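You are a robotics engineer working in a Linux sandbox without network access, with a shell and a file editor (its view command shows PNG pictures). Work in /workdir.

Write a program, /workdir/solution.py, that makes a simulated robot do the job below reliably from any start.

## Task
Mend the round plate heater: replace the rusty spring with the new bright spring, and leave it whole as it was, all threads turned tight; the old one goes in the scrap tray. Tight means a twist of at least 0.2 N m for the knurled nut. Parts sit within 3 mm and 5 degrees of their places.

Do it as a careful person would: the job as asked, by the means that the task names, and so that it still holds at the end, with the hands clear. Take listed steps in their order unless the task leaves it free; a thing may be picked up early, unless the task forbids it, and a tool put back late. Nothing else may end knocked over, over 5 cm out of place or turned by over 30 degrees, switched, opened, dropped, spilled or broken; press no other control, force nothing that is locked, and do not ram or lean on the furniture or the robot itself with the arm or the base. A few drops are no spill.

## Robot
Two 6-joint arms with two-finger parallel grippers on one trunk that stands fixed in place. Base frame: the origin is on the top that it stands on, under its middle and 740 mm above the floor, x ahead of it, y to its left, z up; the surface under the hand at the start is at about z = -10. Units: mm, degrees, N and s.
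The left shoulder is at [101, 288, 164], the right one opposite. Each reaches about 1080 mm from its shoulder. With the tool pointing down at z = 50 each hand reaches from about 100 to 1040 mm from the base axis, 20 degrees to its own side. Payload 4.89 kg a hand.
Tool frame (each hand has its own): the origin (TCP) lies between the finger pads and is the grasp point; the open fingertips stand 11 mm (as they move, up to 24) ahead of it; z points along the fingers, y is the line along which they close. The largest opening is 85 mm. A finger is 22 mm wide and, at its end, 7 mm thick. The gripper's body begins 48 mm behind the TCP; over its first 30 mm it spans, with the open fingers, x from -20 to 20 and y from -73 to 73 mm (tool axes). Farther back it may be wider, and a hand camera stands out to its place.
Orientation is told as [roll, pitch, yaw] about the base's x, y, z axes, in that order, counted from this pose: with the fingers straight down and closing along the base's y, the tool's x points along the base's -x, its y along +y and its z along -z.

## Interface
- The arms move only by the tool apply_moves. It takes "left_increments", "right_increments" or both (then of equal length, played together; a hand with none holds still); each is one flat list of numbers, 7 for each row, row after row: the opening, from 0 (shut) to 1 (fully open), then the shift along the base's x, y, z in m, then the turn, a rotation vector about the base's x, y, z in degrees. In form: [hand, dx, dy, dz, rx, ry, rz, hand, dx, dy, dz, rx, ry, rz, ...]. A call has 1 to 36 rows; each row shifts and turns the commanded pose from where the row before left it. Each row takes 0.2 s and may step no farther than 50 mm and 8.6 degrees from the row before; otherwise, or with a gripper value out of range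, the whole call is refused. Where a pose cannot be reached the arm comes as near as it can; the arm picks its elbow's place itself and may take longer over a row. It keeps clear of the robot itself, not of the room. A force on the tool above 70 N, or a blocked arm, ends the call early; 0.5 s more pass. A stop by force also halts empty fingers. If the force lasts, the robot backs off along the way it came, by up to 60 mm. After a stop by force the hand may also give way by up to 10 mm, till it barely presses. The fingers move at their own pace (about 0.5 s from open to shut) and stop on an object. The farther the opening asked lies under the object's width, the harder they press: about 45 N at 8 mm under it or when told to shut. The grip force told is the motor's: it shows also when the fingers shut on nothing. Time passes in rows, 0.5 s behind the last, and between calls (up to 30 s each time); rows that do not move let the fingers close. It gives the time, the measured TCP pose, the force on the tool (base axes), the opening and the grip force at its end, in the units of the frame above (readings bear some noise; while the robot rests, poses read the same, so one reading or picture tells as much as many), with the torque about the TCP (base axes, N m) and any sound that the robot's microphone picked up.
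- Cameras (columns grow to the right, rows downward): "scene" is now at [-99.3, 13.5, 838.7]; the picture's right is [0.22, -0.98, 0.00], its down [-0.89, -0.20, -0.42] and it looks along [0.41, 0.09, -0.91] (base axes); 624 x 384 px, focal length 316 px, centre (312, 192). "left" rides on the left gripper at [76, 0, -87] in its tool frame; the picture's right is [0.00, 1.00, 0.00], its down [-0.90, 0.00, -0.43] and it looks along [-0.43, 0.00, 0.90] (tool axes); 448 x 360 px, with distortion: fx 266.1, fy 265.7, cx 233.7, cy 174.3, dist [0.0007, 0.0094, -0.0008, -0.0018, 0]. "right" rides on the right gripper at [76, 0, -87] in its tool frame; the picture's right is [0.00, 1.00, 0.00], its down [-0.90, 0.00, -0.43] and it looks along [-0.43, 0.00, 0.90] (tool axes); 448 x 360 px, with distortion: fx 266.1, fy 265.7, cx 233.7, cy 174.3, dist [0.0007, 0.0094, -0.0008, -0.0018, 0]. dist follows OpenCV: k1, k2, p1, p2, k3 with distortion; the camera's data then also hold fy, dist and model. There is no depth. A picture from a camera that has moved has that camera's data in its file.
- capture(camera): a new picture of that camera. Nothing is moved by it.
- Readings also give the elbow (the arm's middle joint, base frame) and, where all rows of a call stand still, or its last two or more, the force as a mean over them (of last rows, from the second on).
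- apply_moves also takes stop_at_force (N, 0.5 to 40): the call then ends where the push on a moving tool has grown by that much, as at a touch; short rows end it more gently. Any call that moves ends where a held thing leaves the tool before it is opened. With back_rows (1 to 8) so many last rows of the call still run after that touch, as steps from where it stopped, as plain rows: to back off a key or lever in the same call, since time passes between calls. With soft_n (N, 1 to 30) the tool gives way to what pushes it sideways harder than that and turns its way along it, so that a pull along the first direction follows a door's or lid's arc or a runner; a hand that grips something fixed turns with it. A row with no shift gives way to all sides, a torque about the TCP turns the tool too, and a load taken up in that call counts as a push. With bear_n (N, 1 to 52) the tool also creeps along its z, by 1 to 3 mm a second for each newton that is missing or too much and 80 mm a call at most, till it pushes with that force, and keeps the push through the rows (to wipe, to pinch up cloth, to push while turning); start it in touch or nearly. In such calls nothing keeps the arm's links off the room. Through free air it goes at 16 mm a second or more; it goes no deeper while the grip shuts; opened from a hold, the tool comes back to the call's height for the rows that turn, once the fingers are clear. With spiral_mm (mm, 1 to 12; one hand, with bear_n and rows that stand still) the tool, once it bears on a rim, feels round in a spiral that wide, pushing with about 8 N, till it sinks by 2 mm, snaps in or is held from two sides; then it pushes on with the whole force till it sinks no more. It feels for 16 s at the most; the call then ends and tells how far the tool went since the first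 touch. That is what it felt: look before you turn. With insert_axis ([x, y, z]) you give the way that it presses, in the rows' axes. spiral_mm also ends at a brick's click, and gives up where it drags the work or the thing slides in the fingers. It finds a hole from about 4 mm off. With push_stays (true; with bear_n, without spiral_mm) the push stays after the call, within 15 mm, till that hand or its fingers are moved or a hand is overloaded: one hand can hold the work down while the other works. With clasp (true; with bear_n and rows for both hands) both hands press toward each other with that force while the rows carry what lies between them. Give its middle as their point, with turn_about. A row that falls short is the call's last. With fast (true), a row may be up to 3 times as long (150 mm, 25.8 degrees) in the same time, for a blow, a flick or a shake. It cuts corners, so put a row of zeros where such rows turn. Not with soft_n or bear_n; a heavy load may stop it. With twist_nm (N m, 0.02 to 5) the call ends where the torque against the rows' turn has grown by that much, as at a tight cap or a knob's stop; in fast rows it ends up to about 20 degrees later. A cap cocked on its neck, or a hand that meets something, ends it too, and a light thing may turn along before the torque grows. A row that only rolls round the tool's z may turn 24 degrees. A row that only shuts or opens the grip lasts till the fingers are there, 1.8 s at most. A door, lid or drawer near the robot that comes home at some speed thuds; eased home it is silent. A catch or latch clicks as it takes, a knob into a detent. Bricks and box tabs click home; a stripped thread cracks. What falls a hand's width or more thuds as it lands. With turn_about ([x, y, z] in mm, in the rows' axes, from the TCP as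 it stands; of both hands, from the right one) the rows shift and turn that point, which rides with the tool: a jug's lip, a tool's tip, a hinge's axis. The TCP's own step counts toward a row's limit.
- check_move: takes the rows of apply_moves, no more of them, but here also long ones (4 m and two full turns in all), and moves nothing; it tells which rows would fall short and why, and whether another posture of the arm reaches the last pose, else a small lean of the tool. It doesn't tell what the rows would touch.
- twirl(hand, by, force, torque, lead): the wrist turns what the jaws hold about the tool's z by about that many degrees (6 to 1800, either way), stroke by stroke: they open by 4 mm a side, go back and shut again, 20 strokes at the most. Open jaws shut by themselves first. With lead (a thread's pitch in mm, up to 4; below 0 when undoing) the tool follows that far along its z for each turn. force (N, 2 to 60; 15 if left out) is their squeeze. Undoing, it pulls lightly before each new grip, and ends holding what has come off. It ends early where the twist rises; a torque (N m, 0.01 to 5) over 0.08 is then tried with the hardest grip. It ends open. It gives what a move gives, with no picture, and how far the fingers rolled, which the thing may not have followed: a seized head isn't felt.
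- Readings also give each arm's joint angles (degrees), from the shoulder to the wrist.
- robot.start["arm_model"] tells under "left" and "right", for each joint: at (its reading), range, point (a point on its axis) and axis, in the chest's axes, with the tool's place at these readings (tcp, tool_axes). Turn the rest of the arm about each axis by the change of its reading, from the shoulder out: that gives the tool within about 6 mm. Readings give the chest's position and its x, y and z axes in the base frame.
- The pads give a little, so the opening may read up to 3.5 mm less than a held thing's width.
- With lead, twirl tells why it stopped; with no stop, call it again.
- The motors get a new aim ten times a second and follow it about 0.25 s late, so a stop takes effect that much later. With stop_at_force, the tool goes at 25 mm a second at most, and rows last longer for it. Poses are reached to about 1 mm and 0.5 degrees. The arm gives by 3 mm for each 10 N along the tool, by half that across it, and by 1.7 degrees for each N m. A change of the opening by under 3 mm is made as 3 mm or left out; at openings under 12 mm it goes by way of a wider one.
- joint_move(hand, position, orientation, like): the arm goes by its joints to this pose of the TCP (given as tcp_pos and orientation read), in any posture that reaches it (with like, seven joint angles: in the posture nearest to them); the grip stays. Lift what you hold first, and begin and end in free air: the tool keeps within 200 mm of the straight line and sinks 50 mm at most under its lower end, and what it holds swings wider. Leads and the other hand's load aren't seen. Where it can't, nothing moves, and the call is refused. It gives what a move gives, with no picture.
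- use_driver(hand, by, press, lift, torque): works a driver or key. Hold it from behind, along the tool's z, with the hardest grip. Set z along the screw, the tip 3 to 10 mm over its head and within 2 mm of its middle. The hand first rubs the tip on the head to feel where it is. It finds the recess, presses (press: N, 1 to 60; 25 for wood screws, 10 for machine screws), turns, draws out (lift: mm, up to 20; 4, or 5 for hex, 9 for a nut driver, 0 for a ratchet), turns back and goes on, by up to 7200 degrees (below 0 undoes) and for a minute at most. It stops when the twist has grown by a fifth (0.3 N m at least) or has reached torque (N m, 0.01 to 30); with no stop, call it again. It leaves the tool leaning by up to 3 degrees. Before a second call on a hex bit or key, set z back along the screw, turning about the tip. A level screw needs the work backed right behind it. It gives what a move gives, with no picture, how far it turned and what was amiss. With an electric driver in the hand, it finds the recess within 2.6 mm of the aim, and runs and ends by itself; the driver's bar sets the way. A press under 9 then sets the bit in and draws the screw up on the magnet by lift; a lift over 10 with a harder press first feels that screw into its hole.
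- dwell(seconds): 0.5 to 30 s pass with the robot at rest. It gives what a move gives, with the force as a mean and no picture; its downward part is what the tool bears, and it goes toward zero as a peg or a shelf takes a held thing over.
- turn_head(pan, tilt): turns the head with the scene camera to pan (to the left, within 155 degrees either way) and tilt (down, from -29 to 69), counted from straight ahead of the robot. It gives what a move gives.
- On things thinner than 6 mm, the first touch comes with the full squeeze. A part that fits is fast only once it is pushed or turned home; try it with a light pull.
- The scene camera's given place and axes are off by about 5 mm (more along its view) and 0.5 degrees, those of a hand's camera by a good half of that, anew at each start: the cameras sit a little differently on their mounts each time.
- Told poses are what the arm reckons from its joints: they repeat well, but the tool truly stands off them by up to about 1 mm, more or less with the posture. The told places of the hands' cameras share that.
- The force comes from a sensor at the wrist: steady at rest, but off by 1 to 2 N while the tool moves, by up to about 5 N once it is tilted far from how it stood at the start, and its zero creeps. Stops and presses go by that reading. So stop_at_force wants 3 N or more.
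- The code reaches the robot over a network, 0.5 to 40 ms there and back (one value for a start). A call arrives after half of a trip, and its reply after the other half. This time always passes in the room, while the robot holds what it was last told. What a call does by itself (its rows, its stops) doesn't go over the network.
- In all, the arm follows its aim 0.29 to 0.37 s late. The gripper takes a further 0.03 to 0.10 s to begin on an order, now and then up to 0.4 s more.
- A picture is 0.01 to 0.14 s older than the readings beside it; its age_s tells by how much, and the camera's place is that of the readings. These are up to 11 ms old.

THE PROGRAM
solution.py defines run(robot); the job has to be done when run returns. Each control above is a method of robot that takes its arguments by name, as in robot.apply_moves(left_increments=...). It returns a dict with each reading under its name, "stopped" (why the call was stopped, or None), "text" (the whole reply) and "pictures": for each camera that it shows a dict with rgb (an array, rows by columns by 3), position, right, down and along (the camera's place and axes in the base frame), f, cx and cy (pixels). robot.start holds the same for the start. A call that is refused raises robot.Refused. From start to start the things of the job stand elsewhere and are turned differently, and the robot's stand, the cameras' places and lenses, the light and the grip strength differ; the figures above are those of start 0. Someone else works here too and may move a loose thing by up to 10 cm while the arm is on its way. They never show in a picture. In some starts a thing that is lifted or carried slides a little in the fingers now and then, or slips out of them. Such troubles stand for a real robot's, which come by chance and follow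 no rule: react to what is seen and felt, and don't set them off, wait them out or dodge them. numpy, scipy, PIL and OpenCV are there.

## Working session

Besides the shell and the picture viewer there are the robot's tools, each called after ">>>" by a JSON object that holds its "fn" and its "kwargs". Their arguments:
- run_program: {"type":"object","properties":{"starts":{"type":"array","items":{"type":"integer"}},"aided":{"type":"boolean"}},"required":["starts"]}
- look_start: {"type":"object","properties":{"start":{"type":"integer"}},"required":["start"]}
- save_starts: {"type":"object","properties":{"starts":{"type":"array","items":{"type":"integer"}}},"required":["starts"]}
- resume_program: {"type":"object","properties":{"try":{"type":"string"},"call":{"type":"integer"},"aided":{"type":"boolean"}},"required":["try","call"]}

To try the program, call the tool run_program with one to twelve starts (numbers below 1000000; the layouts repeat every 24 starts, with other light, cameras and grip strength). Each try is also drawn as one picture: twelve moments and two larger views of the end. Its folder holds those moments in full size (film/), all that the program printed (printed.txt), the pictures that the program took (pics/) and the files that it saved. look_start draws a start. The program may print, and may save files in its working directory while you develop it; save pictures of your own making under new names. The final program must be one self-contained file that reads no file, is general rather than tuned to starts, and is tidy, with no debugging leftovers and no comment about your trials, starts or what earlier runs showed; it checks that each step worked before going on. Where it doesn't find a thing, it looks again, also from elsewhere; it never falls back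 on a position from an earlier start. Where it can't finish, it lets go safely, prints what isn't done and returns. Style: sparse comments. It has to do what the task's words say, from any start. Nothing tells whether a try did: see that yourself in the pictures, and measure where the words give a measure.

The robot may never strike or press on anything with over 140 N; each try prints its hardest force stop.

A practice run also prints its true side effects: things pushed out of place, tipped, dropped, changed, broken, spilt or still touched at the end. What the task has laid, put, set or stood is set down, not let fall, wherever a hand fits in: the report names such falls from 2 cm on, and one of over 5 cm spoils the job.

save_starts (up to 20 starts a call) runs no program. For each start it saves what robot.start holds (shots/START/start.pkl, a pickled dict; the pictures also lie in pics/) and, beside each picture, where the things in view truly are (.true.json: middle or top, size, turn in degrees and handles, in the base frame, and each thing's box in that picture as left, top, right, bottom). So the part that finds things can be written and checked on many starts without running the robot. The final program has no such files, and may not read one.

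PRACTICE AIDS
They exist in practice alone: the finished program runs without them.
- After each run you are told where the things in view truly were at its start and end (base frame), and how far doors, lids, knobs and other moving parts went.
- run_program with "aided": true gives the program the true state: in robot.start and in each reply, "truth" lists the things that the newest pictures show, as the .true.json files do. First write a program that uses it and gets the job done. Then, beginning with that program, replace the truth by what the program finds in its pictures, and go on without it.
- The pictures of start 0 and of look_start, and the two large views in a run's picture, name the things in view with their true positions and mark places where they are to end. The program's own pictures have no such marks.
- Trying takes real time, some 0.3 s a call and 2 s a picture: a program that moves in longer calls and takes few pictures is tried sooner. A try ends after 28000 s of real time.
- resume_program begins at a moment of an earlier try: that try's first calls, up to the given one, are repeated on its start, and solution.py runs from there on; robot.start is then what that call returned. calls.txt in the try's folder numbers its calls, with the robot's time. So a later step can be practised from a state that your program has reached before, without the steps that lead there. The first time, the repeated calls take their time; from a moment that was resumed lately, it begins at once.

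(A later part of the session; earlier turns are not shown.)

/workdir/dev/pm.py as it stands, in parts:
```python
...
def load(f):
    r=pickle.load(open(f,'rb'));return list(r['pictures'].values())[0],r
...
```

>>> {"fn": "run_program", "kwargs": {"starts": [5012,5013,5014,5015,5016,5017,5018,5019,5020,5021,5022,5023]}}

```text
start 5012: the program ran to its end; ended at 811 s after 497 calls; force stops 0; side effects: none; picture: runs/045_start5012/film.png
truly, at the start (base frame, mm): round plate heater middle [281.0, 88.0, 48.0], turned -114.0 degrees; bright spring middle [81.0, 38.0, 8.0], turned 85.0 degrees; spring bracket middle [264.0, 96.0, 87.0], turned -114.0 degrees; knurled nut middle [229.0, 112.0, 82.0], turned -114.0 degrees; knurled nut middle [282.0, 38.0, 82.0], turned -114.0 degrees; knurled nut middle [318.0, 121.0, 82.0], turned -114.0 degrees; scrap tray top [157.0, -105.0, 12.0], turned -96.0 degrees; leaflet middle [561.0, 33.0, 132.0], turned -97.0 degrees
truly, at the end (base frame, mm): round plate heater middle [279.0, 89.0, 48.0], turned -115.0 degrees; bright spring middle [279.0, 40.0, 52.0], turned -115.0 degrees; bright spring middle [316.0, 121.0, 52.0], turned -115.0 degrees; spring bracket middle [263.0, 96.0, 87.0], turned -115.0 degrees; knurled nut middle [227.0, 113.0, 82.0], turned 64.0 degrees; knurled nut middle [279.0, 39.0, 82.0], turned 47.0 degrees; knurled nut middle [316.0, 121.0, 82.0], turned 74.0 degrees; rusty spring middle [157.0, -105.0, 28.0], turned -114.0 degrees; scrap tray top [157.0, -105.0, 12.0], turned -96.0 degrees

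start 5013: the program ran to its end; ended at 770 s after 437 calls; force stops 0; side effects: none; picture: runs/045_start5013/film.png
truly, at the start (base frame, mm): round plate heater middle [418.0, 118.0, 45.0], turned -123.0 degrees; bright spring middle [258.0, 193.0, 21.0], turned 171.0 degrees; bright spring middle [411.0, 69.0, 49.0], turned -123.0 degrees; bright spring middle [461.0, 144.0, 49.0], turned -123.0 degrees; spring bracket middle [403.0, 128.0, 84.0], turned -123.0 degrees; knurled nut middle [371.0, 150.0, 79.0], turned -123.0 degrees; knurled nut middle [411.0, 69.0, 79.0], turned -123.0 degrees; knurled nut middle [461.0, 144.0, 79.0], turned -123.0 degrees; scrap tray top [181.0, 61.0, 9.0], turned 115.0 degrees; leaflet middle [635.0, -14.0, 129.0], turned -98.0 degrees; green project board middle [361.0, 68.0, 8.0], turned -99.0 degrees
truly, at the end (base frame, mm): round plate heater middle [418.0, 119.0, 45.0], turned -124.0 degrees; bright spring middle [411.0, 69.0, 49.0], turned -124.0 degrees; bright spring middle [461.0, 144.0, 49.0], turned -124.0 degrees; spring bracket middle [403.0, 129.0, 84.0], turned -124.0 degrees; knurled nut middle [371.0, 150.0, 79.0], turned 37.0 degrees; knurled nut middle [411.0, 69.0, 79.0], turned 44.0 degrees; knurled nut middle [461.0, 144.0, 79.0], turned -10.0 degrees; rusty spring middle [176.0, 60.0, 24.0], turned -122.0 degrees; scrap tray top [180.0, 61.0, 8.0], turned 115.0 degrees

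start 5014: the program ran to its end; ended at 749 s after 415 calls; force stops 0; side effects: none; picture: runs/045_start5014/film.png
truly, at the start (base frame, mm): round plate heater middle [345.0, 60.0, 49.0], turned -80.0 degrees; bright spring middle [123.0, -15.0, 25.0], turned 113.0 degrees; spring bracket middle [327.0, 56.0, 88.0], turned -80.0 degrees; knurled nut middle [289.0, 50.0, 83.0], turned -80.0 degrees; knurled nut middle [373.0, 19.0, 83.0], turned -80.0 degrees; knurled nut middle [358.0, 108.0, 83.0], turned -80.0 degrees; rusty spring middle [289.0, 50.0, 53.0], turned -80.0 degrees; scrap tray top [144.0, 157.0, 13.0], turned -118.0 degrees; leaflet middle [560.0, -57.0, 133.0], turned -100.0 degrees
truly, at the end (base frame, mm): round plate heater middle [344.0, 60.0, 49.0], turned -80.0 degrees; bright spring middle [287.0, 49.0, 53.0], turned 115.0 degrees; bright spring middle [372.0, 19.0, 53.0], turned -80.0 degrees; bright spring middle [357.0, 108.0, 53.0], turned -80.0 degrees; spring bracket middle [326.0, 55.0, 88.0], turned -80.0 degrees; knurled nut middle [288.0, 50.0, 83.0], turned 78.0 degrees; knurled nut middle [373.0, 19.0, 83.0], turned 78.0 degrees; knurled nut middle [357.0, 108.0, 83.0], turned 126.0 degrees; rusty spring middle [144.0, 156.0, 29.0], turned -80.0 degrees; scrap tray top [145.0, 157.0, 13.0], turned -118.0 degrees

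start 5015: the program ran to its end; ended at 750 s after 424 calls; force stops 0; side effects: none; picture: runs/045_start5015/film.png
truly, at the start (base frame, mm): round plate heater middle [364.0, 42.0, 42.0], turned -103.0 degrees; bright spring middle [202.0, 67.0, 18.0], turned 4.0 degrees; bright spring middle [395.0, 81.0, 46.0], turned -103.0 degrees; spring bracket middle [346.0, 46.0, 81.0], turned -103.0 degrees; knurled nut middle [308.0, 55.0, 76.0], turned -103.0 degrees; knurled nut middle [374.0, -6.0, 76.0], turned -103.0 degrees; knurled nut middle [395.0, 81.0, 76.0], turned -103.0 degrees; scrap tray top [165.0, -85.0, 6.0], turned 122.0 degrees; leaflet middle [626.0, -8.0, 126.0], turned -96.0 degrees; green project board middle [325.0, -2.0, 5.0], turned -97.0 degrees
truly, at the end (base frame, mm): round plate heater middle [363.0, 43.0, 42.0], turned -103.0 degrees; bright spring middle [373.0, -6.0, 46.0], turned -103.0 degrees; bright spring middle [394.0, 82.0, 46.0], turned -103.0 degrees; spring bracket middle [344.0, 48.0, 81.0], turned -103.0 degrees; knurled nut middle [308.0, 56.0, 76.0], turned 57.0 degrees; knurled nut middle [373.0, -5.0, 76.0], turned 43.0 degrees; knurled nut middle [394.0, 82.0, 76.0], turned 30.0 degrees; rusty spring middle [165.0, -85.0, 22.0], turned -103.0 degrees; scrap tray top [165.0, -85.0, 6.0], turned 122.0 degrees

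start 5016: the program ran to its end; ended at 266 s after 2307 calls; force stops 0; side effects: none; picture: runs/045_start5016/film.png
truly, at the start (base frame, mm): round plate heater middle [-297.0, 20.0, 48.0], turned 87.0 degrees; spring bracket middle [-279.0, 19.0, 87.0], turned 87.0 degrees; knurled nut middle [-321.0, -24.0, 82.0], turned 87.0 degrees; scrap tray top [-111.0, 175.0, 12.0], turned 4.0 degrees; hole punch lever middle [561.0, 789.0, 84.0], turned to -0.0 degrees (shut 0.0, open 16.0); hole punch middle [563.0, 799.0, 45.0], turned -14.0 degrees; printer power key middle [748.0, 791.0, 86.0], slid to -0.0 (shut 0.0, open 2.0); stapler middle [379.0, 891.0, 42.0], turned 4.0 degrees
truly, at the end (base frame, mm): round plate heater middle [-297.0, 20.0, 48.0], turned 87.0 degrees; bright spring middle [-135.0, 91.0, 24.0], turned 150.0 degrees; spring bracket middle [-279.0, 19.0, 87.0], turned 87.0 degrees; knurled nut middle [-240.0, 17.0, 82.0], turned 87.0 degrees; knurled nut middle [-316.0, 66.0, 82.0], turned 87.0 degrees; knurled nut middle [-321.0, -24.0, 82.0], turned 87.0 degrees; rusty spring middle [-240.0, 17.0, 52.0], turned 87.0 degrees; green project board middle [-265.0, 133.0, 11.0], turned 88.0 degrees; scrap tray middle [-111.0, 175.0, 21.0], turned 4.0 degrees; leaflet middle [-558.0, 126.0, 132.0], turned 86.0 degrees
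truly, parts that move: hole punch lever turns from 0 (shut) to 16 (open) degrees: -0 at the start, -0 to -0 on the way, -0 at the end; printer power key slides from 0 (shut) to 2 (open) mm: -0 at the start, -0 to -0 on the way, -0 at the end
Stopped because the heater was not found. Not done: find the heater; find the scrap tray and the new spring; take off nut 1; take off nut 2; take off nut 3; take off the bracket; pick out the rusty spring; put the rusty spring in the scrap tray; put on the new spring; put back the bracket; screw nut 1 tight; screw nut 2 tight; screw nut 3 tight.

start 5017: the program ran to its end; ended at 835 s after 472 calls; force stops 0; side effects: none; picture: runs/045_start5017/film.png
truly, at the start (base frame, mm): round plate heater middle [332.0, 71.0, 41.0], turned -117.0 degrees; bright spring middle [117.0, 67.0, 8.0], turned 18.0 degrees; spring bracket middle [316.0, 80.0, 80.0], turned -117.0 degrees; knurled nut middle [281.0, 98.0, 75.0], turned -117.0 degrees; knurled nut middle [330.0, 22.0, 75.0], turned -117.0 degrees; knurled nut middle [371.0, 102.0, 75.0], turned -117.0 degrees; scrap tray top [270.0, -117.0, 5.0], turned -90.0 degrees; leaflet middle [652.0, 15.0, 125.0], turned -90.0 degrees
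truly, at the end (base frame, mm): round plate heater middle [332.0, 72.0, 41.0], turned -117.0 degrees; bright spring middle [329.0, 22.0, 45.0], turned -117.0 degrees; bright spring middle [371.0, 102.0, 45.0], turned -117.0 degrees; spring bracket middle [316.0, 79.0, 80.0], turned -117.0 degrees; knurled nut middle [281.0, 98.0, 75.0], turned 66.0 degrees; knurled nut middle [329.0, 22.0, 75.0], turned 92.0 degrees; knurled nut middle [371.0, 102.0, 75.0], turned 38.0 degrees; rusty spring middle [269.0, -117.0, 21.0], turned -117.0 degrees; scrap tray top [270.0, -117.0, 5.0], turned -90.0 degrees; box of coloured card middle [7.0, -730.0, 31.0], turned 180.0 degrees

start 5018: the program ran to its end; ended at 801 s after 432 calls; force stops 0; side effects: none; picture: runs/045_start5018/film.png
truly, at the start (base frame, mm): round plate heater middle [387.0, 27.0, 40.0], turned -137.0 degrees; bright spring middle [166.0, 36.0, 7.0], turned -133.0 degrees; bright spring middle [434.0, 43.0, 44.0], turned -137.0 degrees; spring bracket middle [375.0, 41.0, 79.0], turned -137.0 degrees; knurled nut middle [348.0, 69.0, 74.0], turned -137.0 degrees; knurled nut middle [369.0, -19.0, 74.0], turned -137.0 degrees; knurled nut middle [434.0, 43.0, 74.0], turned -137.0 degrees; scrap tray top [248.0, -150.0, 4.0], turned -30.0 degrees; leaflet middle [602.0, -155.0, 123.0], turned -104.0 degrees; green project board middle [337.0, -29.0, 2.0], turned -104.0 degrees; scrap tray middle [248.0, -150.0, 12.0], turned -30.0 degrees
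truly, at the end (base frame, mm): round plate heater middle [386.0, 27.0, 40.0], turned -136.0 degrees; bright spring middle [345.0, 68.0, 44.0], turned -132.0 degrees; bright spring middle [368.0, -19.0, 44.0], turned -136.0 degrees; bright spring middle [433.0, 43.0, 44.0], turned -136.0 degrees; spring bracket middle [374.0, 40.0, 79.0], turned -136.0 degrees; knurled nut middle [346.0, 69.0, 74.0], turned 62.0 degrees; knurled nut middle [368.0, -19.0, 74.0], turned 39.0 degrees; knurled nut middle [433.0, 43.0, 74.0], turned 65.0 degrees; rusty spring middle [248.0, -150.0, 20.0], turned -136.0 degrees; scrap tray top [248.0, -150.0, 4.0], turned -30.0 degrees

start 5019: the program ran to its end; ended at 183 s after 1039 calls; force stops 0; side effects: none; picture: runs/045_start5019/film.png
truly, at the start (base frame, mm): round plate heater middle [-272.0, 12.0, 47.0], turned 77.0 degrees; spring bracket middle [-255.0, 8.0, 87.0], turned 77.0 degrees; knurled nut middle [-217.0, -1.0, 82.0], turned 77.0 degrees; knurled nut middle [-303.0, -27.0, 82.0], turned 77.0 degrees; hole punch lever middle [591.0, 734.0, 84.0], turned to -0.0 degrees (shut 0.0, open 16.0); hole punch middle [593.0, 744.0, 45.0], turned -15.0 degrees
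truly, at the end (base frame, mm): round plate heater middle [-272.0, 12.0, 47.0], turned 77.0 degrees; bright spring middle [-151.0, 6.0, 24.0], turned -29.0 degrees; bright spring middle [-283.0, 61.0, 52.0], turned 77.0 degrees; bright spring middle [-303.0, -27.0, 52.0], turned 77.0 degrees; spring bracket middle [-255.0, 8.0, 87.0], turned 77.0 degrees; knurled nut middle [-217.0, -1.0, 82.0], turned 77.0 degrees; knurled nut middle [-283.0, 61.0, 82.0], turned 77.0 degrees; knurled nut middle [-303.0, -27.0, 82.0], turned 77.0 degrees; scrap tray top [-171.0, 156.0, 12.0], turned -169.0 degrees; green project board middle [-247.0, 56.0, 10.0], turned 83.0 degrees; scrap tray middle [-171.0, 156.0, 20.0], turned -169.0 degrees; leaflet middle [-541.0, 93.0, 131.0], turned 85.0 degrees
truly, parts that move: hole punch lever turns from 0 (shut) to 16 (open) degrees: -0 at the start, -0 to -0 on the way, -0 at the end
Stopped because the bracket's knob was not felt where it was seen. Not done: find the heater; find the scrap tray and the new spring; take off nut 1; take off nut 2; take off nut 3; take off the bracket; pick out the rusty spring; put the rusty spring in the scrap tray; put on the new spring; put back the bracket; screw nut 1 tight; screw nut 2 tight; screw nut 3 tight.

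start 5020: the program ran to its end; ended at 780 s after 430 calls; force stops 0; side effects: none; picture: runs/045_start5020/film.png
truly, at the start (base frame, mm): round plate heater middle [318.0, -34.0, 44.0], turned -51.0 degrees; bright spring middle [149.0, 49.0, 21.0], turned -65.0 degrees; spring bracket middle [304.0, -45.0, 84.0], turned -51.0 degrees; knurled nut middle [274.0, -69.0, 79.0], turned -51.0 degrees; knurled nut middle [363.0, -55.0, 79.0], turned -51.0 degrees; knurled nut middle [306.0, 15.0, 79.0], turned -51.0 degrees; scrap tray top [122.0, -108.0, 9.0], turned 113.0 degrees; leaflet middle [578.0, -21.0, 128.0], turned -79.0 degrees; green project board middle [280.0, -35.0, 7.0], turned -80.0 degrees
truly, at the end (base frame, mm): round plate heater middle [316.0, -31.0, 44.0], turned -51.0 degrees; bright spring middle [361.0, -53.0, 49.0], turned -51.0 degrees; bright spring middle [304.0, 17.0, 49.0], turned -51.0 degrees; spring bracket middle [301.0, -43.0, 84.0], turned -51.0 degrees; knurled nut middle [272.0, -67.0, 79.0], turned 119.0 degrees; knurled nut middle [361.0, -53.0, 79.0], turned 157.0 degrees; knurled nut middle [305.0, 17.0, 79.0], turned -160.0 degrees; rusty spring middle [121.0, -108.0, 25.0], turned -51.0 degrees; scrap tray top [122.0, -108.0, 9.0], turned 113.0 degrees; box of coloured card middle [83.0, -890.0, 35.0], turned -170.0 degrees

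start 5021: the program ran to its end; ended at 878 s after 486 calls; force stops 0; side effects: none; picture: runs/045_start5021/film.png
truly, at the start (base frame, mm): round plate heater middle [265.0, 12.0, 41.0], turned -105.0 degrees; bright spring middle [176.0, 168.0, 17.0], turned -146.0 degrees; spring bracket middle [248.0, 17.0, 80.0], turned -105.0 degrees; knurled nut middle [210.0, 27.0, 75.0], turned -105.0 degrees; knurled nut middle [274.0, -37.0, 75.0], turned -105.0 degrees; knurled nut middle [298.0, 50.0, 75.0], turned -105.0 degrees; scrap tray top [190.0, -153.0, 5.0], turned -92.0 degrees; leaflet middle [574.0, 27.0, 124.0], turned -92.0 degrees; green project board middle [295.0, 34.0, 3.0], turned -92.0 degrees
truly, at the end (base frame, mm): round plate heater middle [266.0, 13.0, 41.0], turned -106.0 degrees; bright spring middle [273.0, -36.0, 45.0], turned -106.0 degrees; bright spring middle [298.0, 50.0, 45.0], turned -106.0 degrees; spring bracket middle [249.0, 17.0, 80.0], turned -106.0 degrees; knurled nut middle [211.0, 29.0, 75.0], turned -173.0 degrees; knurled nut middle [273.0, -36.0, 75.0], turned 77.0 degrees; knurled nut middle [298.0, 51.0, 75.0], turned 34.0 degrees; rusty spring middle [189.0, -153.0, 21.0], turned -94.0 degrees; scrap tray top [190.0, -153.0, 5.0], turned -92.0 degrees

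start 5022: the program ran to its end; ended at 806 s after 449 calls; force stops 0; side effects: none; picture: runs/045_start5022/film.png
truly, at the start (base frame, mm): round plate heater middle [257.0, 46.0, 43.0], turned -113.0 degrees; bright spring middle [98.0, -14.0, 19.0], turned -32.0 degrees; spring bracket middle [240.0, 53.0, 82.0], turned -113.0 degrees; knurled nut middle [204.0, 68.0, 77.0], turned -113.0 degrees; knurled nut middle [258.0, -4.0, 77.0], turned -113.0 degrees; knurled nut middle [294.0, 79.0, 77.0], turned -113.0 degrees; scrap tray top [138.0, -157.0, 7.0], turned -98.0 degrees; leaflet middle [560.0, -3.0, 127.0], turned -100.0 degrees
truly, at the end (base frame, mm): round plate heater middle [256.0, 46.0, 43.0], turned -114.0 degrees; bright spring middle [257.0, -4.0, 47.0], turned -114.0 degrees; bright spring middle [293.0, 79.0, 47.0], turned -113.0 degrees; spring bracket middle [241.0, 53.0, 82.0], turned -114.0 degrees; knurled nut middle [204.0, 69.0, 77.0], turned 45.0 degrees; knurled nut middle [257.0, -4.0, 77.0], turned -21.0 degrees; knurled nut middle [293.0, 79.0, 77.0], turned 49.0 degrees; rusty spring middle [138.0, -158.0, 23.0], turned -113.0 degrees; scrap tray top [139.0, -157.0, 7.0], turned -98.0 degrees

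start 5023: the program ran to its end; ended at 782 s after 414 calls; force stops 0; side effects: none; picture: runs/045_start5023/film.png
truly, at the start (base frame, mm): round plate heater middle [328.0, 77.0, 44.0], turned -88.0 degrees; bright spring middle [208.0, 130.0, 20.0], turned 72.0 degrees; spring bracket middle [310.0, 77.0, 83.0], turned -88.0 degrees; knurled nut middle [271.0, 76.0, 78.0], turned -88.0 degrees; knurled nut middle [351.0, 33.0, 78.0], turned -88.0 degrees; knurled nut middle [348.0, 123.0, 78.0], turned -88.0 degrees; scrap tray top [201.0, -126.0, 8.0], turned -93.0 degrees; leaflet middle [596.0, 39.0, 128.0], turned -92.0 degrees
truly, at the end (base frame, mm): round plate heater middle [327.0, 79.0, 44.0], turned -87.0 degrees; bright spring middle [350.0, 35.0, 48.0], turned -87.0 degrees; bright spring middle [346.0, 126.0, 48.0], turned -87.0 degrees; spring bracket middle [310.0, 78.0, 83.0], turned -87.0 degrees; knurled nut middle [270.0, 76.0, 78.0], turned 119.0 degrees; knurled nut middle [350.0, 35.0, 78.0], turned 90.0 degrees; knurled nut middle [346.0, 125.0, 78.0], turned 115.0 degrees; rusty spring middle [200.0, -125.0, 24.0], turned -88.0 degrees; scrap tray top [202.0, -125.0, 8.0], turned -93.0 degrees
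```

View /workdir/runs/045_start5016/film.png

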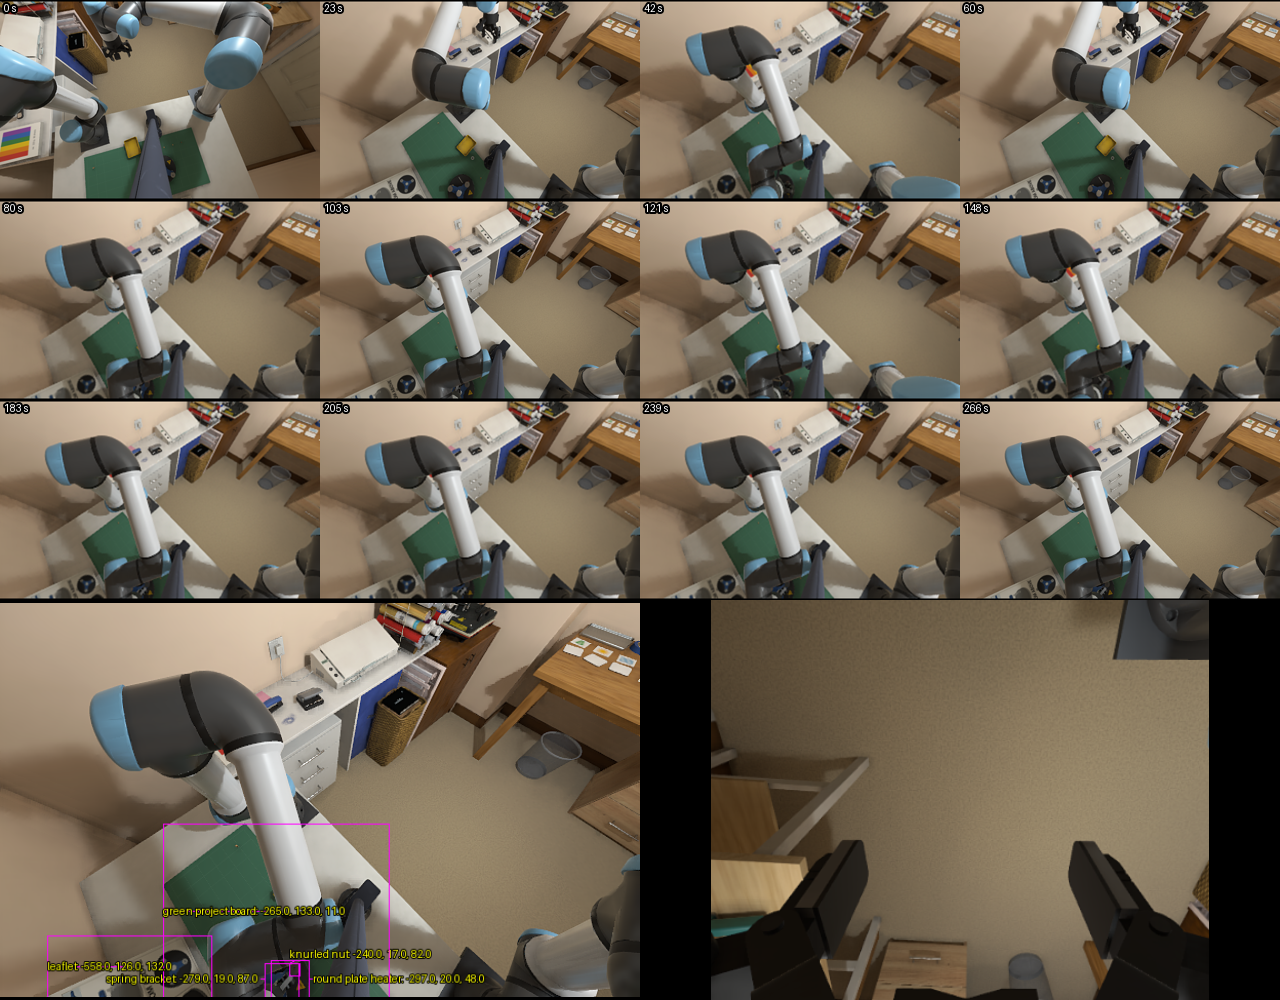

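View /workdir/runs/045_start5019/film.png

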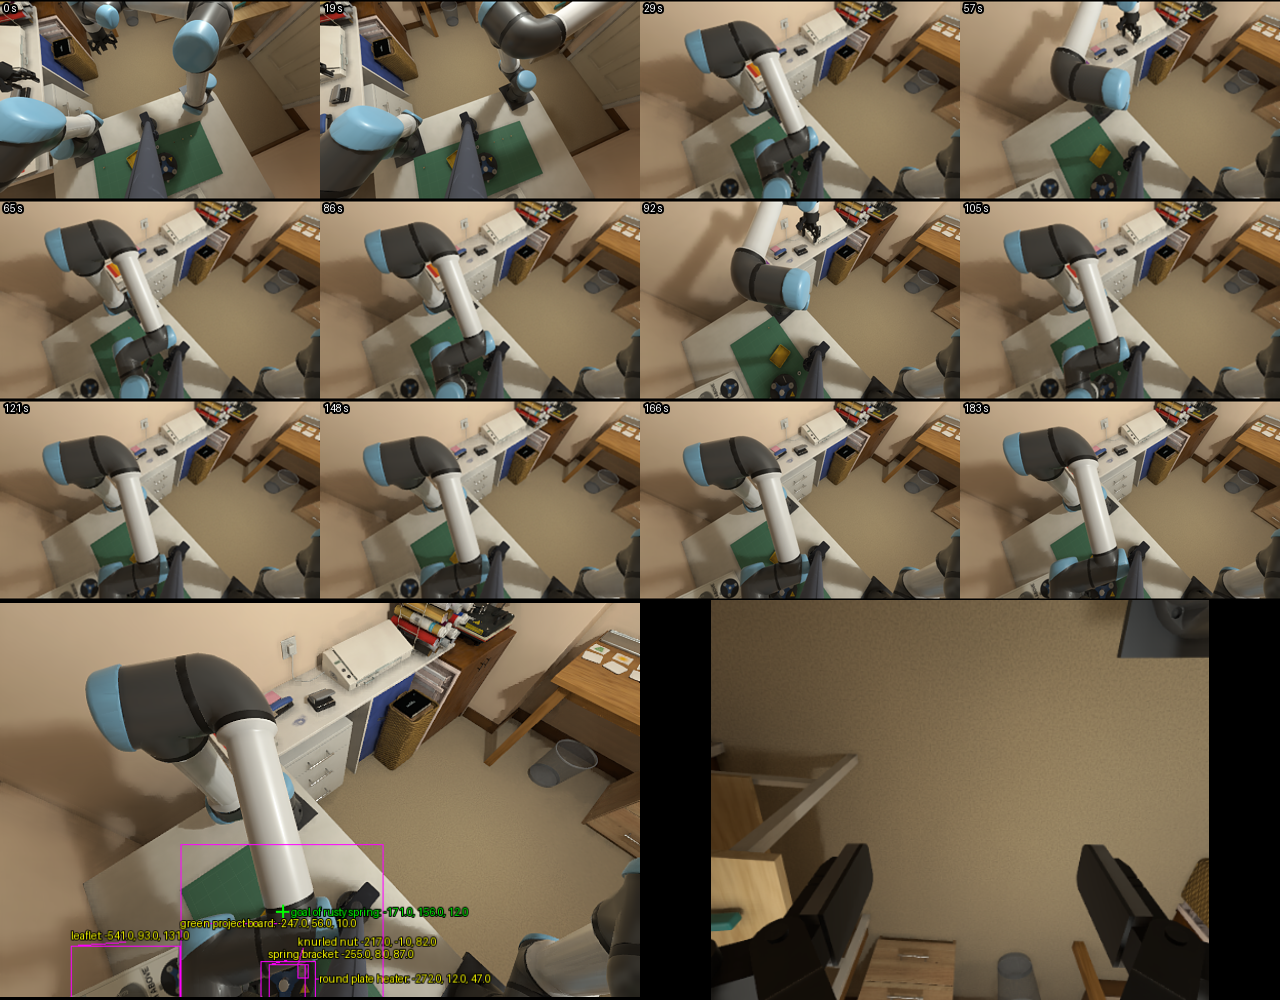

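>>> {"fn": "save_starts", "kwargs": {"starts": [5016,5019,19]}}

```text
shots/5016: start.pkl, pics/000_scene.true.json, pics/000_right.true.json, pics/000_left.true.json
shots/5019: start.pkl, pics/000_scene.true.json, pics/000_right.true.json, pics/000_left.true.json
shots/19: start.pkl, pics/000_scene.true.json, pics/000_right.true.json, pics/000_left.true.json
```

```bash
cd /workdir && python3 - <<'EOF'
import pickle,numpy as np,json
np.set_printoptions(precision=1,suppress=True)
for s in (5016,5019,19):
    d=pickle.load(open(f'shots/{s}/start.pkl','rb'))
    print(s,{k:v for k,v in d.items() if k not in('pictures','text','arm_model','truth')})
    print(d['pictures']['scene']['position'])
    if s==5016:
        print(json.dumps(d['arm_model']))
EOF
ls runs | grep -E "start19$"; ls dev; cat dev/build.sh; cat dev/wrap.py
```

```text
5016 {'stopped': None, 'time_s': 0.0, 'left_tcp_pos': [485.0, 618.8, 283.9], 'left_orientation': [0.0, 0.0, 0.0], 'left_wrist_force': [0.1, 0.1, 0.1], 'left_ft_torque': [0.0, 0.02, -0.01], 'left_gripper_width': 85.2, 'left_gripper_force': 0.1, 'left_joint angles': [-41.7, -5.1, 0.0, 104.1, 99.0, 90.0, -41.7], 'left_elbow': [37.0, 390.0, 587.1], 'right_tcp_pos': [383.0, 67.9, 274.7], 'right_orientation': [0.1, 0.1, 0.0], 'right_wrist_force': [0.1, 0.0, 0.1], 'right_ft_torque': [0.0, 0.02, 0.0], 'right_gripper_width': 85.2, 'right_gripper_force': 0.1, 'right_joint angles': [43.2, 11.2, 0.0, 88.2, 99.4, 89.9, 43.2], 'right_elbow': [115.1, -357.9, 581.0], 'chest position': [-0.1, -0.1, 164.0], 'chest axes': [[1.0, 0.0, 0.0], [0.0, 1.0, 0.0], [0.0, 0.0, 1.0]], 'head pan, tilt': [-17.4, 71.8]}
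[-109.5  -15.9  831.9]
{"left": {"at": [-41.67, -5.07, 0.01, 104.08, 99.0, 90.01, -41.71], "range": [[-170.0, 170.0], [-95.0, 112.0], [0.0, 0.0], [2.0, 164.0], [-66.0, 273.0], [-170.0, 170.0], [-175.0, 175.0]], "point": [[60.0, 420.0, 0.0], [151.7, 316.9, 0.0], [151.7, 316.9, 0.0], [36.6, 389.8, 423.4], [325.8, 647.2, 362.0], [410.3, 552.3, 362.0], [484.9, 618.8, 262.0]], "axis": [[0.0, 0.0, -1.0], [-0.6648, 0.747, 0.0], [0.0, 0.0, 0.0], [-0.6648, 0.747, 0.0], [0.6648, -0.747, 0.0], [0.747, 0.6648, -0.0002], [0.0002, 0.0001, 1.0]], "slides": [false, false, false, false, false, false, false], "tcp": [484.9, 618.8, 119.9], "tool_axes": [[-1.0, 0.0008, 0.0002], [0.0008, 1.0, -0.0001], [-0.0002, -0.0001, -1.0]]}, "right": {"at": [43.22, 11.22, 0.0, 88.21, 99.41, 89.87, 43.23], "range": [[-170.0, 170.0], [-95.0, 112.0], [0.0, 0.0], [2.0, 164.0], [-66.0, 273.0], [-170.0, 170.0], [-175.0, 175.0]], "point": [[60.0, -420.0, 0.0], [-34.5, -319.4, 0.0], [-34.5, -319.4, 0.0], [115.5, -358.3, 416.9], [397.2, -93.4, 352.7], [310.3, -0.9, 352.7], [383.0, 67.7, 252.7]], "axis": [[0.0, 0.0, 1.0], [-0.6848, 0.7287, 0.0], [0.0, 0.0, 0.0], [-0.6848, 0.7287, 0.0], [0.6848, -0.7287, 0.0], [-0.7287, -0.6848, 0.0003], [-0.0017, 0.0014, -1.0]], "slides": [false, false, false, false, false, false, false], "tcp": [382.7, 67.9, 110.6], "tool_axes": [[-1.0, 0.0002, 0.0017], [0.0002, 1.0, 0.0014], [-0.0017, 0.0014, -1.0]]}}
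5019 {'stopped': None, 'time_s': 0.0, 'left_tcp_pos': [446.7, 484.5, 260.8], 'left_orientation': [0.1, 0.1, -0.1], 'left_wrist_force': [-0.1, -0.1, -0.1], 'left_ft_torque': [0.03, -0.01, 0.0], 'left_gripper_width': 85.2, 'left_gripper_force': 0.0, 'left_joint angles': [-29.4, -16.0, 0.0, 116.2, 100.2, 90.1, -29.5], 'left_elbow': [-38.9, 357.1, 572.9], 'right_tcp_pos': [473.6, 33.7, 265.2], 'right_orientation': [0.0, 0.0, 0.0], 'right_wrist_force': [-0.2, 0.1, 0.0], 'right_ft_torque': [0.0, -0.03, 0.0], 'right_gripper_width': 85.2, 'right_gripper_force': 0.0, 'right_joint angles': [35.0, 15.3, 0.0, 84.5, 99.9, 90.0, 35.0], 'right_elbow': [148.1, -350.1, 574.2], 'chest position': [-0.0, 0.2, 164.2], 'chest axes': [[1.0, 0.0001, 0.0], [-0.0001, 1.0, 0.0], [0.0, 0.0, 1.0]], 'head pan, tilt': [-26.2, 71.6]}
[-112.3  -23.6  832.1]
19 {'stopped': None, 'time_s': 0.0, 'left_tcp_pos': [471.8, -47.0, 254.5], 'left_orientation': [0.0, 0.0, -0.1], 'left_wrist_force': [-0.2, 0.2, 0.0], 'left_ft_torque': [-0.02, -0.03, 0.0], 'left_gripper_width': 85.3, 'left_gripper_force': 0.0, 'left_joint angles': [36.1, 16.8, 0.0, 84.1, 100.9, 90.0, 36.1], 'left_elbow': [155.0, 342.1, 571.1], 'right_tcp_pos': [463.1, -632.5, 294.2], 'right_orientation': [-0.1, 0.1, -0.1], 'right_wrist_force': [-0.1, -0.2, 0.1], 'right_ft_torque': [0.03, -0.02, 0.0], 'right_gripper_width': 85.3, 'right_gripper_force': 0.1, 'right_joint angles': [-44.8, -7.1, 0.0, 104.4, 97.2, 90.1, -44.7], 'right_elbow': [27.1, -378.0, 586.1], 'chest position': [0.2, 0.2, 164.0], 'chest axes': [[1.0, -0.0002, 0.0], [0.0002, 1.0, 0.0], [0.0, 0.0, 1.0]], 'head pan, tilt': [-57.8, 68.8]}
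[-129.5  -48.4  834.9]
003_start19
023_start19
031_start19
aided1.py
base.py
build.sh
cal9.pkl
crop.py
dr.sh
ed.py
lay.py
lg.sh
lib.py
mkres.py
mkres2.py
mont.py
pm.py
sm.py
src
src_030
stands.py
t1.py
t10.py
t11.py
t12.py
t13.py
t14.py
t15.py
t16.py
t17.py
t2.py
t3.py
t4.py
t40.py
t41.py
t42.py
t43.py
t44.py
t45.py
t46.py
t47.py
t48.py
t49.py
t5.py
t6.py
t7.py
t8.py
t9.py
vis.py
wrap.py
x1.py
x2.py
x3.py
x4.py
#!/bin/bash
# build.sh final | dev [experiment.py]
cd /workdir
cat dev/src/*.py > solution.py
if [ "$1" = dev ]; then cat dev/wrap.py >> solution.py; [ -n "$2" ] && cat "$2" >> solution.py; fi
python3 -m py_compile solution.py && wc -l solution.py; rm -rf __pycache__


# ---- development logging (not part of the final program)
import pickle as _pk, time as _tm, traceback as _tb
np.set_printoptions(suppress=True, precision=1, linewidth=250)
_LOG = open('log.txt', 'w'); _D = [0]; _N = [0]; _M = [None]; _TRUTH = [[]]; _C = [0]
def _P(*a): print(' ' * _D[0] + ' '.join(map(str, a)), file=_LOG, flush=True)
def _f(x):
    if isinstance(x, Pose):
        return '(%.1f %.1f %.1f|%.1f%s)' % (*x.pos, x.yaw, ' L%.1f' % x.lean if x.lean > .35 else '')
    if isinstance(x, Thing): return x.name
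    if isinstance(x, View): return 'v%s' % x.n
    if isinstance(x, (float, np.floating)): return '%.2f' % x
    if isinstance(x, np.ndarray): return '[' + ' '.join('%.1f' % v for v in x.ravel()[:3]) + ']'
    if isinstance(x, (list, tuple)): return '[' + ','.join(_f(v) for v in x[:4]) + ']'
    if isinstance(x, (int, str, bool, np.bool_)) or x is None: return str(x)
    return getattr(x, '__name__', '.')
def _trace(cls, name):
    old = getattr(cls, name)
    def new(self, *a, **k):
        _M[0] = self
        _P('>', name, *map(_f, a)); _D[0] += 1
        try: r = old(self, *a, **k)
        except Exception as e:
            _D[0] -= 1; _P('!', name, repr(e)); raise
        _D[0] -= 1
        extra = ''
        if a and isinstance(a[0], Thing) and a[0].pose:
            t = a[0]; extra = _f(t.pose)
            key = {'heat': 'round', 'knur': 'knurl', 'brac': 'spring b', 'new ': 'bright', 'rust': 'rusty', 'scra': 'scrap'}.get(t.name[:4], 'x')
            near = sorted((x for x in _TRUTH[0] if x['name'].startswith(key)), key=lambda x: apart(x.get('centre', x.get('top')), t.pose.pos))
            if near and name in ('find', 'sits', 'check_grip'): extra += ' true %s %s/%s' % (near[0].get('centre', near[0].get('top')), near[0]['yaw'], near[0].get('tilt'))
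            if name in ('check_grip', 'lift'): extra += ' grip ' + _f(t.grip)
        if name == 'survey': extra = 'mount %s %s heater %s board %s bias %s' % (self.mount.pos, Rotation.from_matrix(self.mount.axes).as_rotvec(degrees=True), _f(self.heater.pose), _f(self.board), _f(self.bias))
        _P('<', name, _f(r) if r is not None else '', extra)
        return r
    setattr(cls, name, new)
for _n in 'survey scan_room feel_height calibrate find check_heater sits lift park set_down take check_grip unscrew snug take_off pick_rusty scrap put_on screw_on lay_out lower strays'.split():
    if hasattr(Mender, _n): _trace(Mender, _n)
def _wrapf(name):
    old = globals()[name]
    def new(*a, **k):
        r = old(*a, **k)
        if r and (name == 'fit' or a[3] < 30): _P('.', name, _f(a[0]), 'coils' if isinstance(a[1], Coils) else '', _f(r))
        return r
    globals()[name] = new
_wrapf('fit'); _wrapf('sightings')
_vi = View.__init__
def _vinit(self, *a, **k): _vi(self, *a, **k); self.n = _N[0]
View.__init__ = _vinit
_am = Arm.move
def _amove(self, *steps, **k):
    r = _am(self, *steps, **k)
    _P('m#%d t%.0f' % (_C[0], self.reply['time_s']), *map(_f, steps[-2:]), ''.join('%s=%s ' % (n[:4], v) for n, v in k.items()) + '->', _f(self.pose), 'F', _f(self.reading('wrist_force')), 'T%.2f,%.2f,%.2f w%.1f' % (*self.reading('ft_torque'), self.width), (r or '').replace('stopped in ', '').replace('(left hand): ', '').replace('the force on the tool changed by as much as was asked', 'TOUCH').split('; the comm')[0][:90])
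    return r
Arm.move = _amove
class _Robot:
    def __init__(s, r): s.r = r; s.checks = 0
    def __getattr__(s, n):
        v = getattr(s.r, n)
        if n in ('start', 'Refused'): return v
        def call(**k):
            r = v(**k); _C[0] += 1
            if n == 'check_move' and 'fall short' in r['text']:
                s.checks += 1; print(_C[0], r['text'][:400].replace('\n', ' '), file=open('refused.txt', 'a'))
            if n == 'capture':
                _N[0] += 1; _TRUTH[0] = r.get('truth', []); m = _M[0]
                pp = lambda p: p and (p.pos, p.axes)
                _pk.dump(dict(pictures=r['pictures'], truth=_TRUTH[0], mount=pp(m.mount), bias=pp(m.bias), hand=pp(m.arm.pose), board=pp(m.board), heater=pp(m.heater.pose), tray=pp(m.tray.pose),
                              parts=[pp(p.pose) for p in m.parts], load=m.load and m.parts.index(m.load), grip=m.load and pp(m.load.grip)), open('v%03d.pkl' % _N[0], 'wb'))
            return r
        return call
_run = run
def run(robot):
    t0 = _tm.time(); r = _Robot(robot)
    try: (globals().get('_experiment') or _run)(r)
    except Exception: _P(_tb.format_exc()); print(_tb.format_exc()[-150:])
    print('real %.0f s, %d calls, %d pictures, %d refusals' % (_tm.time() - t0, _C[0], _N[0], r.checks))
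```

```bash
cd /workdir && ls runs/045_start5016/pics | head -30; ls runs/045_start5019/pics | head -30; python3 - <<'EOF'
from PIL import Image
ims=[Image.open(f'shots/{s}/pics/000_scene.png') for s in (5016,5019,19)]
import glob
f=sorted(glob.glob('runs/045_start5016/pics/*scene.png'))[-1]
ims.append(Image.open(f))
m=Image.new('RGB',(1248,768))
for i,im in enumerate(ims): m.paste(im,((i%2)*624,(i//2)*384))
m.save('pics/m.png')
EOF
```

```text
000_left.json
000_left.png
000_right.json
000_right.png
000_scene.json
000_scene.png
007_scene.json
007_scene.png
009_scene.json
009_scene.png
051_left.json
051_left.png
131_left.json
131_left.png
175_scene.json
175_scene.png
179_left.json
179_left.png
182_left.json
182_left.png
399_scene.json
399_scene.png
441_left.json
441_left.png
444_left.json
444_left.png
487_scene.json
487_scene.png
501_left.json
501_left.png
000_left.json
000_left.png
000_right.json
000_right.png
000_scene.json
000_scene.png
007_scene.json
007_scene.png
009_scene.json
009_scene.png
051_left.json
051_left.png
1019_left.json
1019_left.png
134_left.json
134_left.png
178_scene.json
178_scene.png
230_left.json
230_left.png
319_left.json
319_left.png
361_scene.json
361_scene.png
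419_left.json
419_left.png
519_left.json
519_left.png
523_left.json
523_left.png
```

View /workdir/pics/m.png

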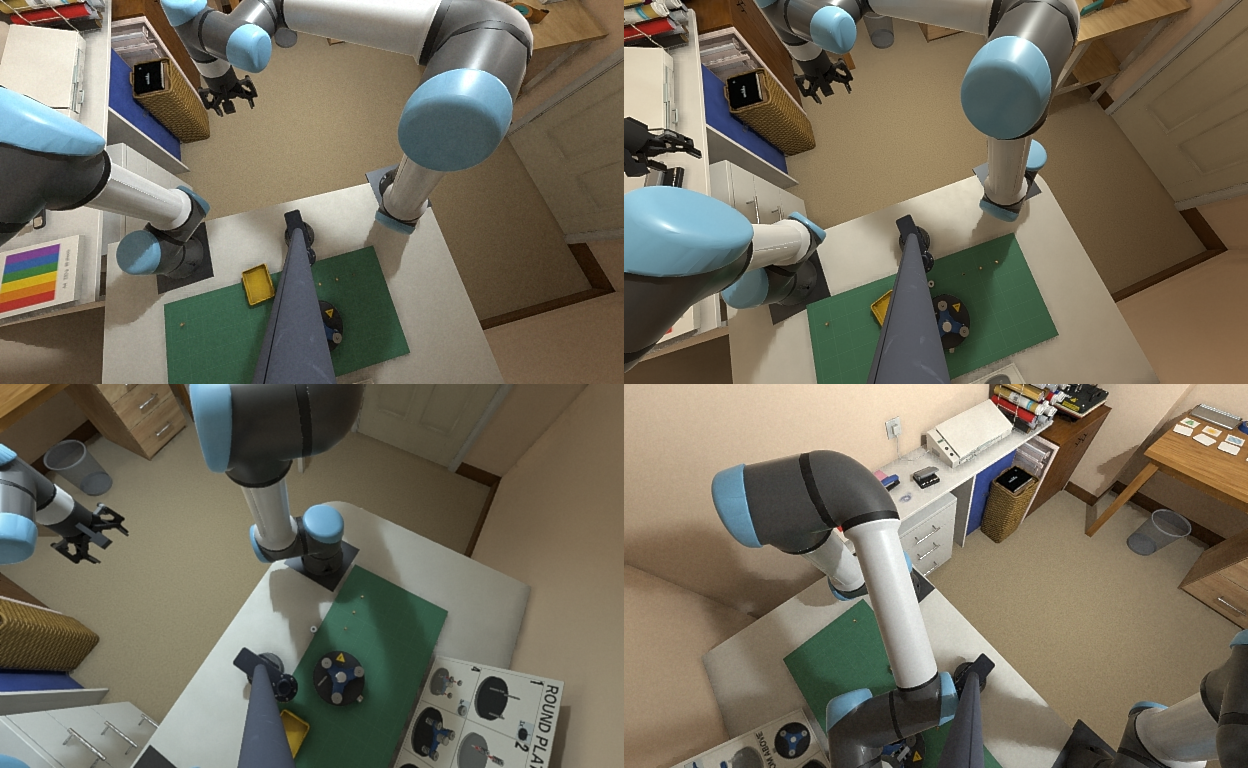

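```bash
cd /workdir && cat dev/stands.py; ls shots | wc -l; du -sh shots runs; df -h . | tail -1; ls runs | sed 's/.*start//' | sort -un | wc -l
```

```text
from lib import *
import collections
D=collections.defaultdict(list)
for s in sorted(map(int,os.listdir('shots'))):
    try: T=T0(s)
    except Exception as e: continue
    g=lambda n:[tuple(np.round(t.get('centre',t.get('top'))[:2]).astype(int).tolist()) for t in named(T,n) if n=='round' or t.get('centre',t.get('top'))[2]<35][:1]
    h=g('round')[0]
    key=next((k for k in D if k[0]==s%24 and apart(k[1],h)<4),(s%24,h,str(g('scrap')),str(g('bright'))))
    D[key].append(s)
for k in sorted(D): print(*k,len(D[k]),D[k][:3])
107
255M	shots
4.9G	runs
/dev/vda        252G  6.5G   75G   9% /
88
```

>>> {"fn": "save_starts", "kwargs": {"starts": [8000,8001,8002,8003,8004,8005,8006,8007,8008,8009,8010,8011,8012,8013,8014,8015,8016,8017,8018,8019]}}

```text
shots/8000: start.pkl, pics/000_scene.true.json, pics/000_right.true.json, pics/000_left.true.json
shots/8001: start.pkl, pics/000_scene.true.json, pics/000_right.true.json, pics/000_left.true.json
shots/8002: start.pkl, pics/000_scene.true.json, pics/000_right.true.json, pics/000_left.true.json
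shots/8003: start.pkl, pics/000_scene.true.json, pics/000_right.true.json, pics/000_left.true.json
start 8004: the simulator could not run this start; take another
shots/8005: start.pkl, pics/000_scene.true.json, pics/000_right.true.json, pics/000_left.true.json
shots/8006: start.pkl, pics/000_scene.true.json, pics/000_right.true.json, pics/000_left.true.json
shots/8007: start.pkl, pics/000_scene.true.json, pics/000_right.true.json, pics/000_left.true.json
shots/8008: start.pkl, pics/000_scene.true.json, pics/000_right.true.json, pics/000_left.true.json
shots/8009: start.pkl, pics/000_scene.true.json, pics/000_right.true.json, pics/000_left.true.json
shots/8010: start.pkl, pics/000_scene.true.json, pics/000_right.true.json, pics/000_left.true.json
shots/8011: start.pkl, pics/000_scene.true.json, pics/000_right.true.json, pics/000_left.true.json
shots/8012: start.pkl, pics/000_scene.true.json, pics/000_right.true.json, pics/000_left.true.json
shots/8013: start.pkl, pics/000_scene.true.json, pics/000_right.true.json, pics/000_left.true.json
shots/8014: start.pkl, pics/000_scene.true.json, pics/000_right.true.json, pics/000_left.true.json
shots/8015: start.pkl, pics/000_scene.true.json, pics/000_right.true.json, pics/000_left.true.json
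shots/8016: start.pkl, pics/000_scene.true.json, pics/000_right.true.json, pics/000_left.true.json
shots/8017: start.pkl, pics/000_scene.true.json, pics/000_right.true.json, pics/000_left.true.json
shots/8018: start.pkl, pics/000_scene.true.json, pics/000_right.true.json, pics/000_left.true.json
shots/8019: start.pkl, pics/000_scene.true.json, pics/000_right.true.json, pics/000_left.true.json
```

>>> {"fn": "save_starts", "kwargs": {"starts": [8020,8021,8022,8023,8024,8025,8026,8027,8028,8029,8030,8031,8032,8033,8034,8035,8036,8037,8038,8039]}}

```text
shots/8020: start.pkl, pics/000_scene.true.json, pics/000_right.true.json, pics/000_left.true.json
start 8021: the simulator could not run this start; take another
shots/8022: start.pkl, pics/000_scene.true.json, pics/000_right.true.json, pics/000_left.true.json
shots/8023: start.pkl, pics/000_scene.true.json, pics/000_right.true.json, pics/000_left.true.json
shots/8024: start.pkl, pics/000_scene.true.json, pics/000_right.true.json, pics/000_left.true.json
shots/8025: start.pkl, pics/000_scene.true.json, pics/000_right.true.json, pics/000_left.true.json
shots/8026: start.pkl, pics/000_scene.true.json, pics/000_right.true.json, pics/000_left.true.json
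shots/8027: start.pkl, pics/000_scene.true.json, pics/000_right.true.json, pics/000_left.true.json
shots/8028: start.pkl, pics/000_scene.true.json, pics/000_right.true.json, pics/000_left.true.json
shots/8029: start.pkl, pics/000_scene.true.json, pics/000_right.true.json, pics/000_left.true.json
shots/8030: start.pkl, pics/000_scene.true.json, pics/000_right.true.json, pics/000_left.true.json
shots/8031: start.pkl, pics/000_scene.true.json, pics/000_right.true.json, pics/000_left.true.json
shots/8032: start.pkl, pics/000_scene.true.json, pics/000_right.true.json, pics/000_left.true.json
shots/8033: start.pkl, pics/000_scene.true.json, pics/000_right.true.json, pics/000_left.true.json
shots/8034: start.pkl, pics/000_scene.true.json, pics/000_right.true.json, pics/000_left.true.json
shots/8035: start.pkl, pics/000_scene.true.json, pics/000_right.true.json, pics/000_left.true.json
shots/8036: start.pkl, pics/000_scene.true.json, pics/000_right.true.json, pics/000_left.true.json
shots/8037: start.pkl, pics/000_scene.true.json, pics/000_right.true.json, pics/000_left.true.json
shots/8038: start.pkl, pics/000_scene.true.json, pics/000_right.true.json, pics/000_left.true.json
start 8039: the simulator could not run this start; take another
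```

>>> {"fn": "save_starts", "kwargs": {"starts": [8040,8041,8042,8043,8044,8045,8046,8047,8048,8049,8050,8051,8052,8053,8054,8055,8056,8057,8058,8059]}}

```text
shots/8040: start.pkl, pics/000_scene.true.json, pics/000_right.true.json, pics/000_left.true.json
shots/8041: start.pkl, pics/000_scene.true.json, pics/000_right.true.json, pics/000_left.true.json
shots/8042: start.pkl, pics/000_scene.true.json, pics/000_right.true.json, pics/000_left.true.json
shots/8043: start.pkl, pics/000_scene.true.json, pics/000_right.true.json, pics/000_left.true.json
shots/8044: start.pkl, pics/000_scene.true.json, pics/000_right.true.json, pics/000_left.true.json
shots/8045: start.pkl, pics/000_scene.true.json, pics/000_right.true.json, pics/000_left.true.json
start 8046: the simulator could not run this start; take another
shots/8047: start.pkl, pics/000_scene.true.json, pics/000_right.true.json, pics/000_left.true.json
shots/8048: start.pkl, pics/000_scene.true.json, pics/000_right.true.json, pics/000_left.true.json
shots/8049: start.pkl, pics/000_scene.true.json, pics/000_right.true.json, pics/000_left.true.json
shots/8050: start.pkl, pics/000_scene.true.json, pics/000_right.true.json, pics/000_left.true.json
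shots/8051: start.pkl, pics/000_scene.true.json, pics/000_right.true.json, pics/000_left.true.json
shots/8052: start.pkl, pics/000_scene.true.json, pics/000_right.true.json, pics/000_left.true.json
shots/8053: start.pkl, pics/000_scene.true.json, pics/000_right.true.json, pics/000_left.true.json
shots/8054: start.pkl, pics/000_scene.true.json, pics/000_right.true.json, pics/000_left.true.json
start 8055: the simulator could not run this start; take another
shots/8056: start.pkl, pics/000_scene.true.json, pics/000_right.true.json, pics/000_left.true.json
shots/8057: start.pkl, pics/000_scene.true.json, pics/000_right.true.json, pics/000_left.true.json
start 8058: the simulator could not run this start; take another
shots/8059: start.pkl, pics/000_scene.true.json, pics/000_right.true.json, pics/000_left.true.json
```

>>> {"fn": "save_starts", "kwargs": {"starts": [8060,8061,8062,8063,8064,8065,8066,8067,8068,8069,8070,8071,8072,8073,8074,8075,8076,8077,8078,8079]}}

```text
shots/8060: start.pkl, pics/000_scene.true.json, pics/000_right.true.json, pics/000_left.true.json
shots/8061: start.pkl, pics/000_scene.true.json, pics/000_right.true.json, pics/000_left.true.json
shots/8062: start.pkl, pics/000_scene.true.json, pics/000_right.true.json, pics/000_left.true.json
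shots/8063: start.pkl, pics/000_scene.true.json, pics/000_right.true.json, pics/000_left.true.json
shots/8064: start.pkl, pics/000_scene.true.json, pics/000_right.true.json, pics/000_left.true.json
shots/8065: start.pkl, pics/000_scene.true.json, pics/000_right.true.json, pics/000_left.true.json
shots/8066: start.pkl, pics/000_scene.true.json, pics/000_right.true.json, pics/000_left.true.json
shots/8067: start.pkl, pics/000_scene.true.json, pics/000_right.true.json, pics/000_left.true.json
shots/8068: start.pkl, pics/000_scene.true.json, pics/000_right.true.json, pics/000_left.true.json
shots/8069: start.pkl, pics/000_scene.true.json, pics/000_right.true.json, pics/000_left.true.json
shots/8070: start.pkl, pics/000_scene.true.json, pics/000_right.true.json, pics/000_left.true.json
shots/8071: start.pkl, pics/000_scene.true.json, pics/000_right.true.json, pics/000_left.true.json
shots/8072: start.pkl, pics/000_scene.true.json, pics/000_right.true.json, pics/000_left.true.json
shots/8073: start.pkl, pics/000_scene.true.json, pics/000_right.true.json, pics/000_left.true.json
shots/8074: start.pkl, pics/000_scene.true.json, pics/000_right.true.json, pics/000_left.true.json
shots/8075: start.pkl, pics/000_scene.true.json, pics/000_right.true.json, pics/000_left.true.json
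start 8076: the simulator could not run this start; take another
shots/8077: start.pkl, pics/000_scene.true.json, pics/000_right.true.json, pics/000_left.true.json
shots/8078: start.pkl, pics/000_scene.true.json, pics/000_right.true.json, pics/000_left.true.json
shots/8079: start.pkl, pics/000_scene.true.json, pics/000_right.true.json, pics/000_left.true.json
```

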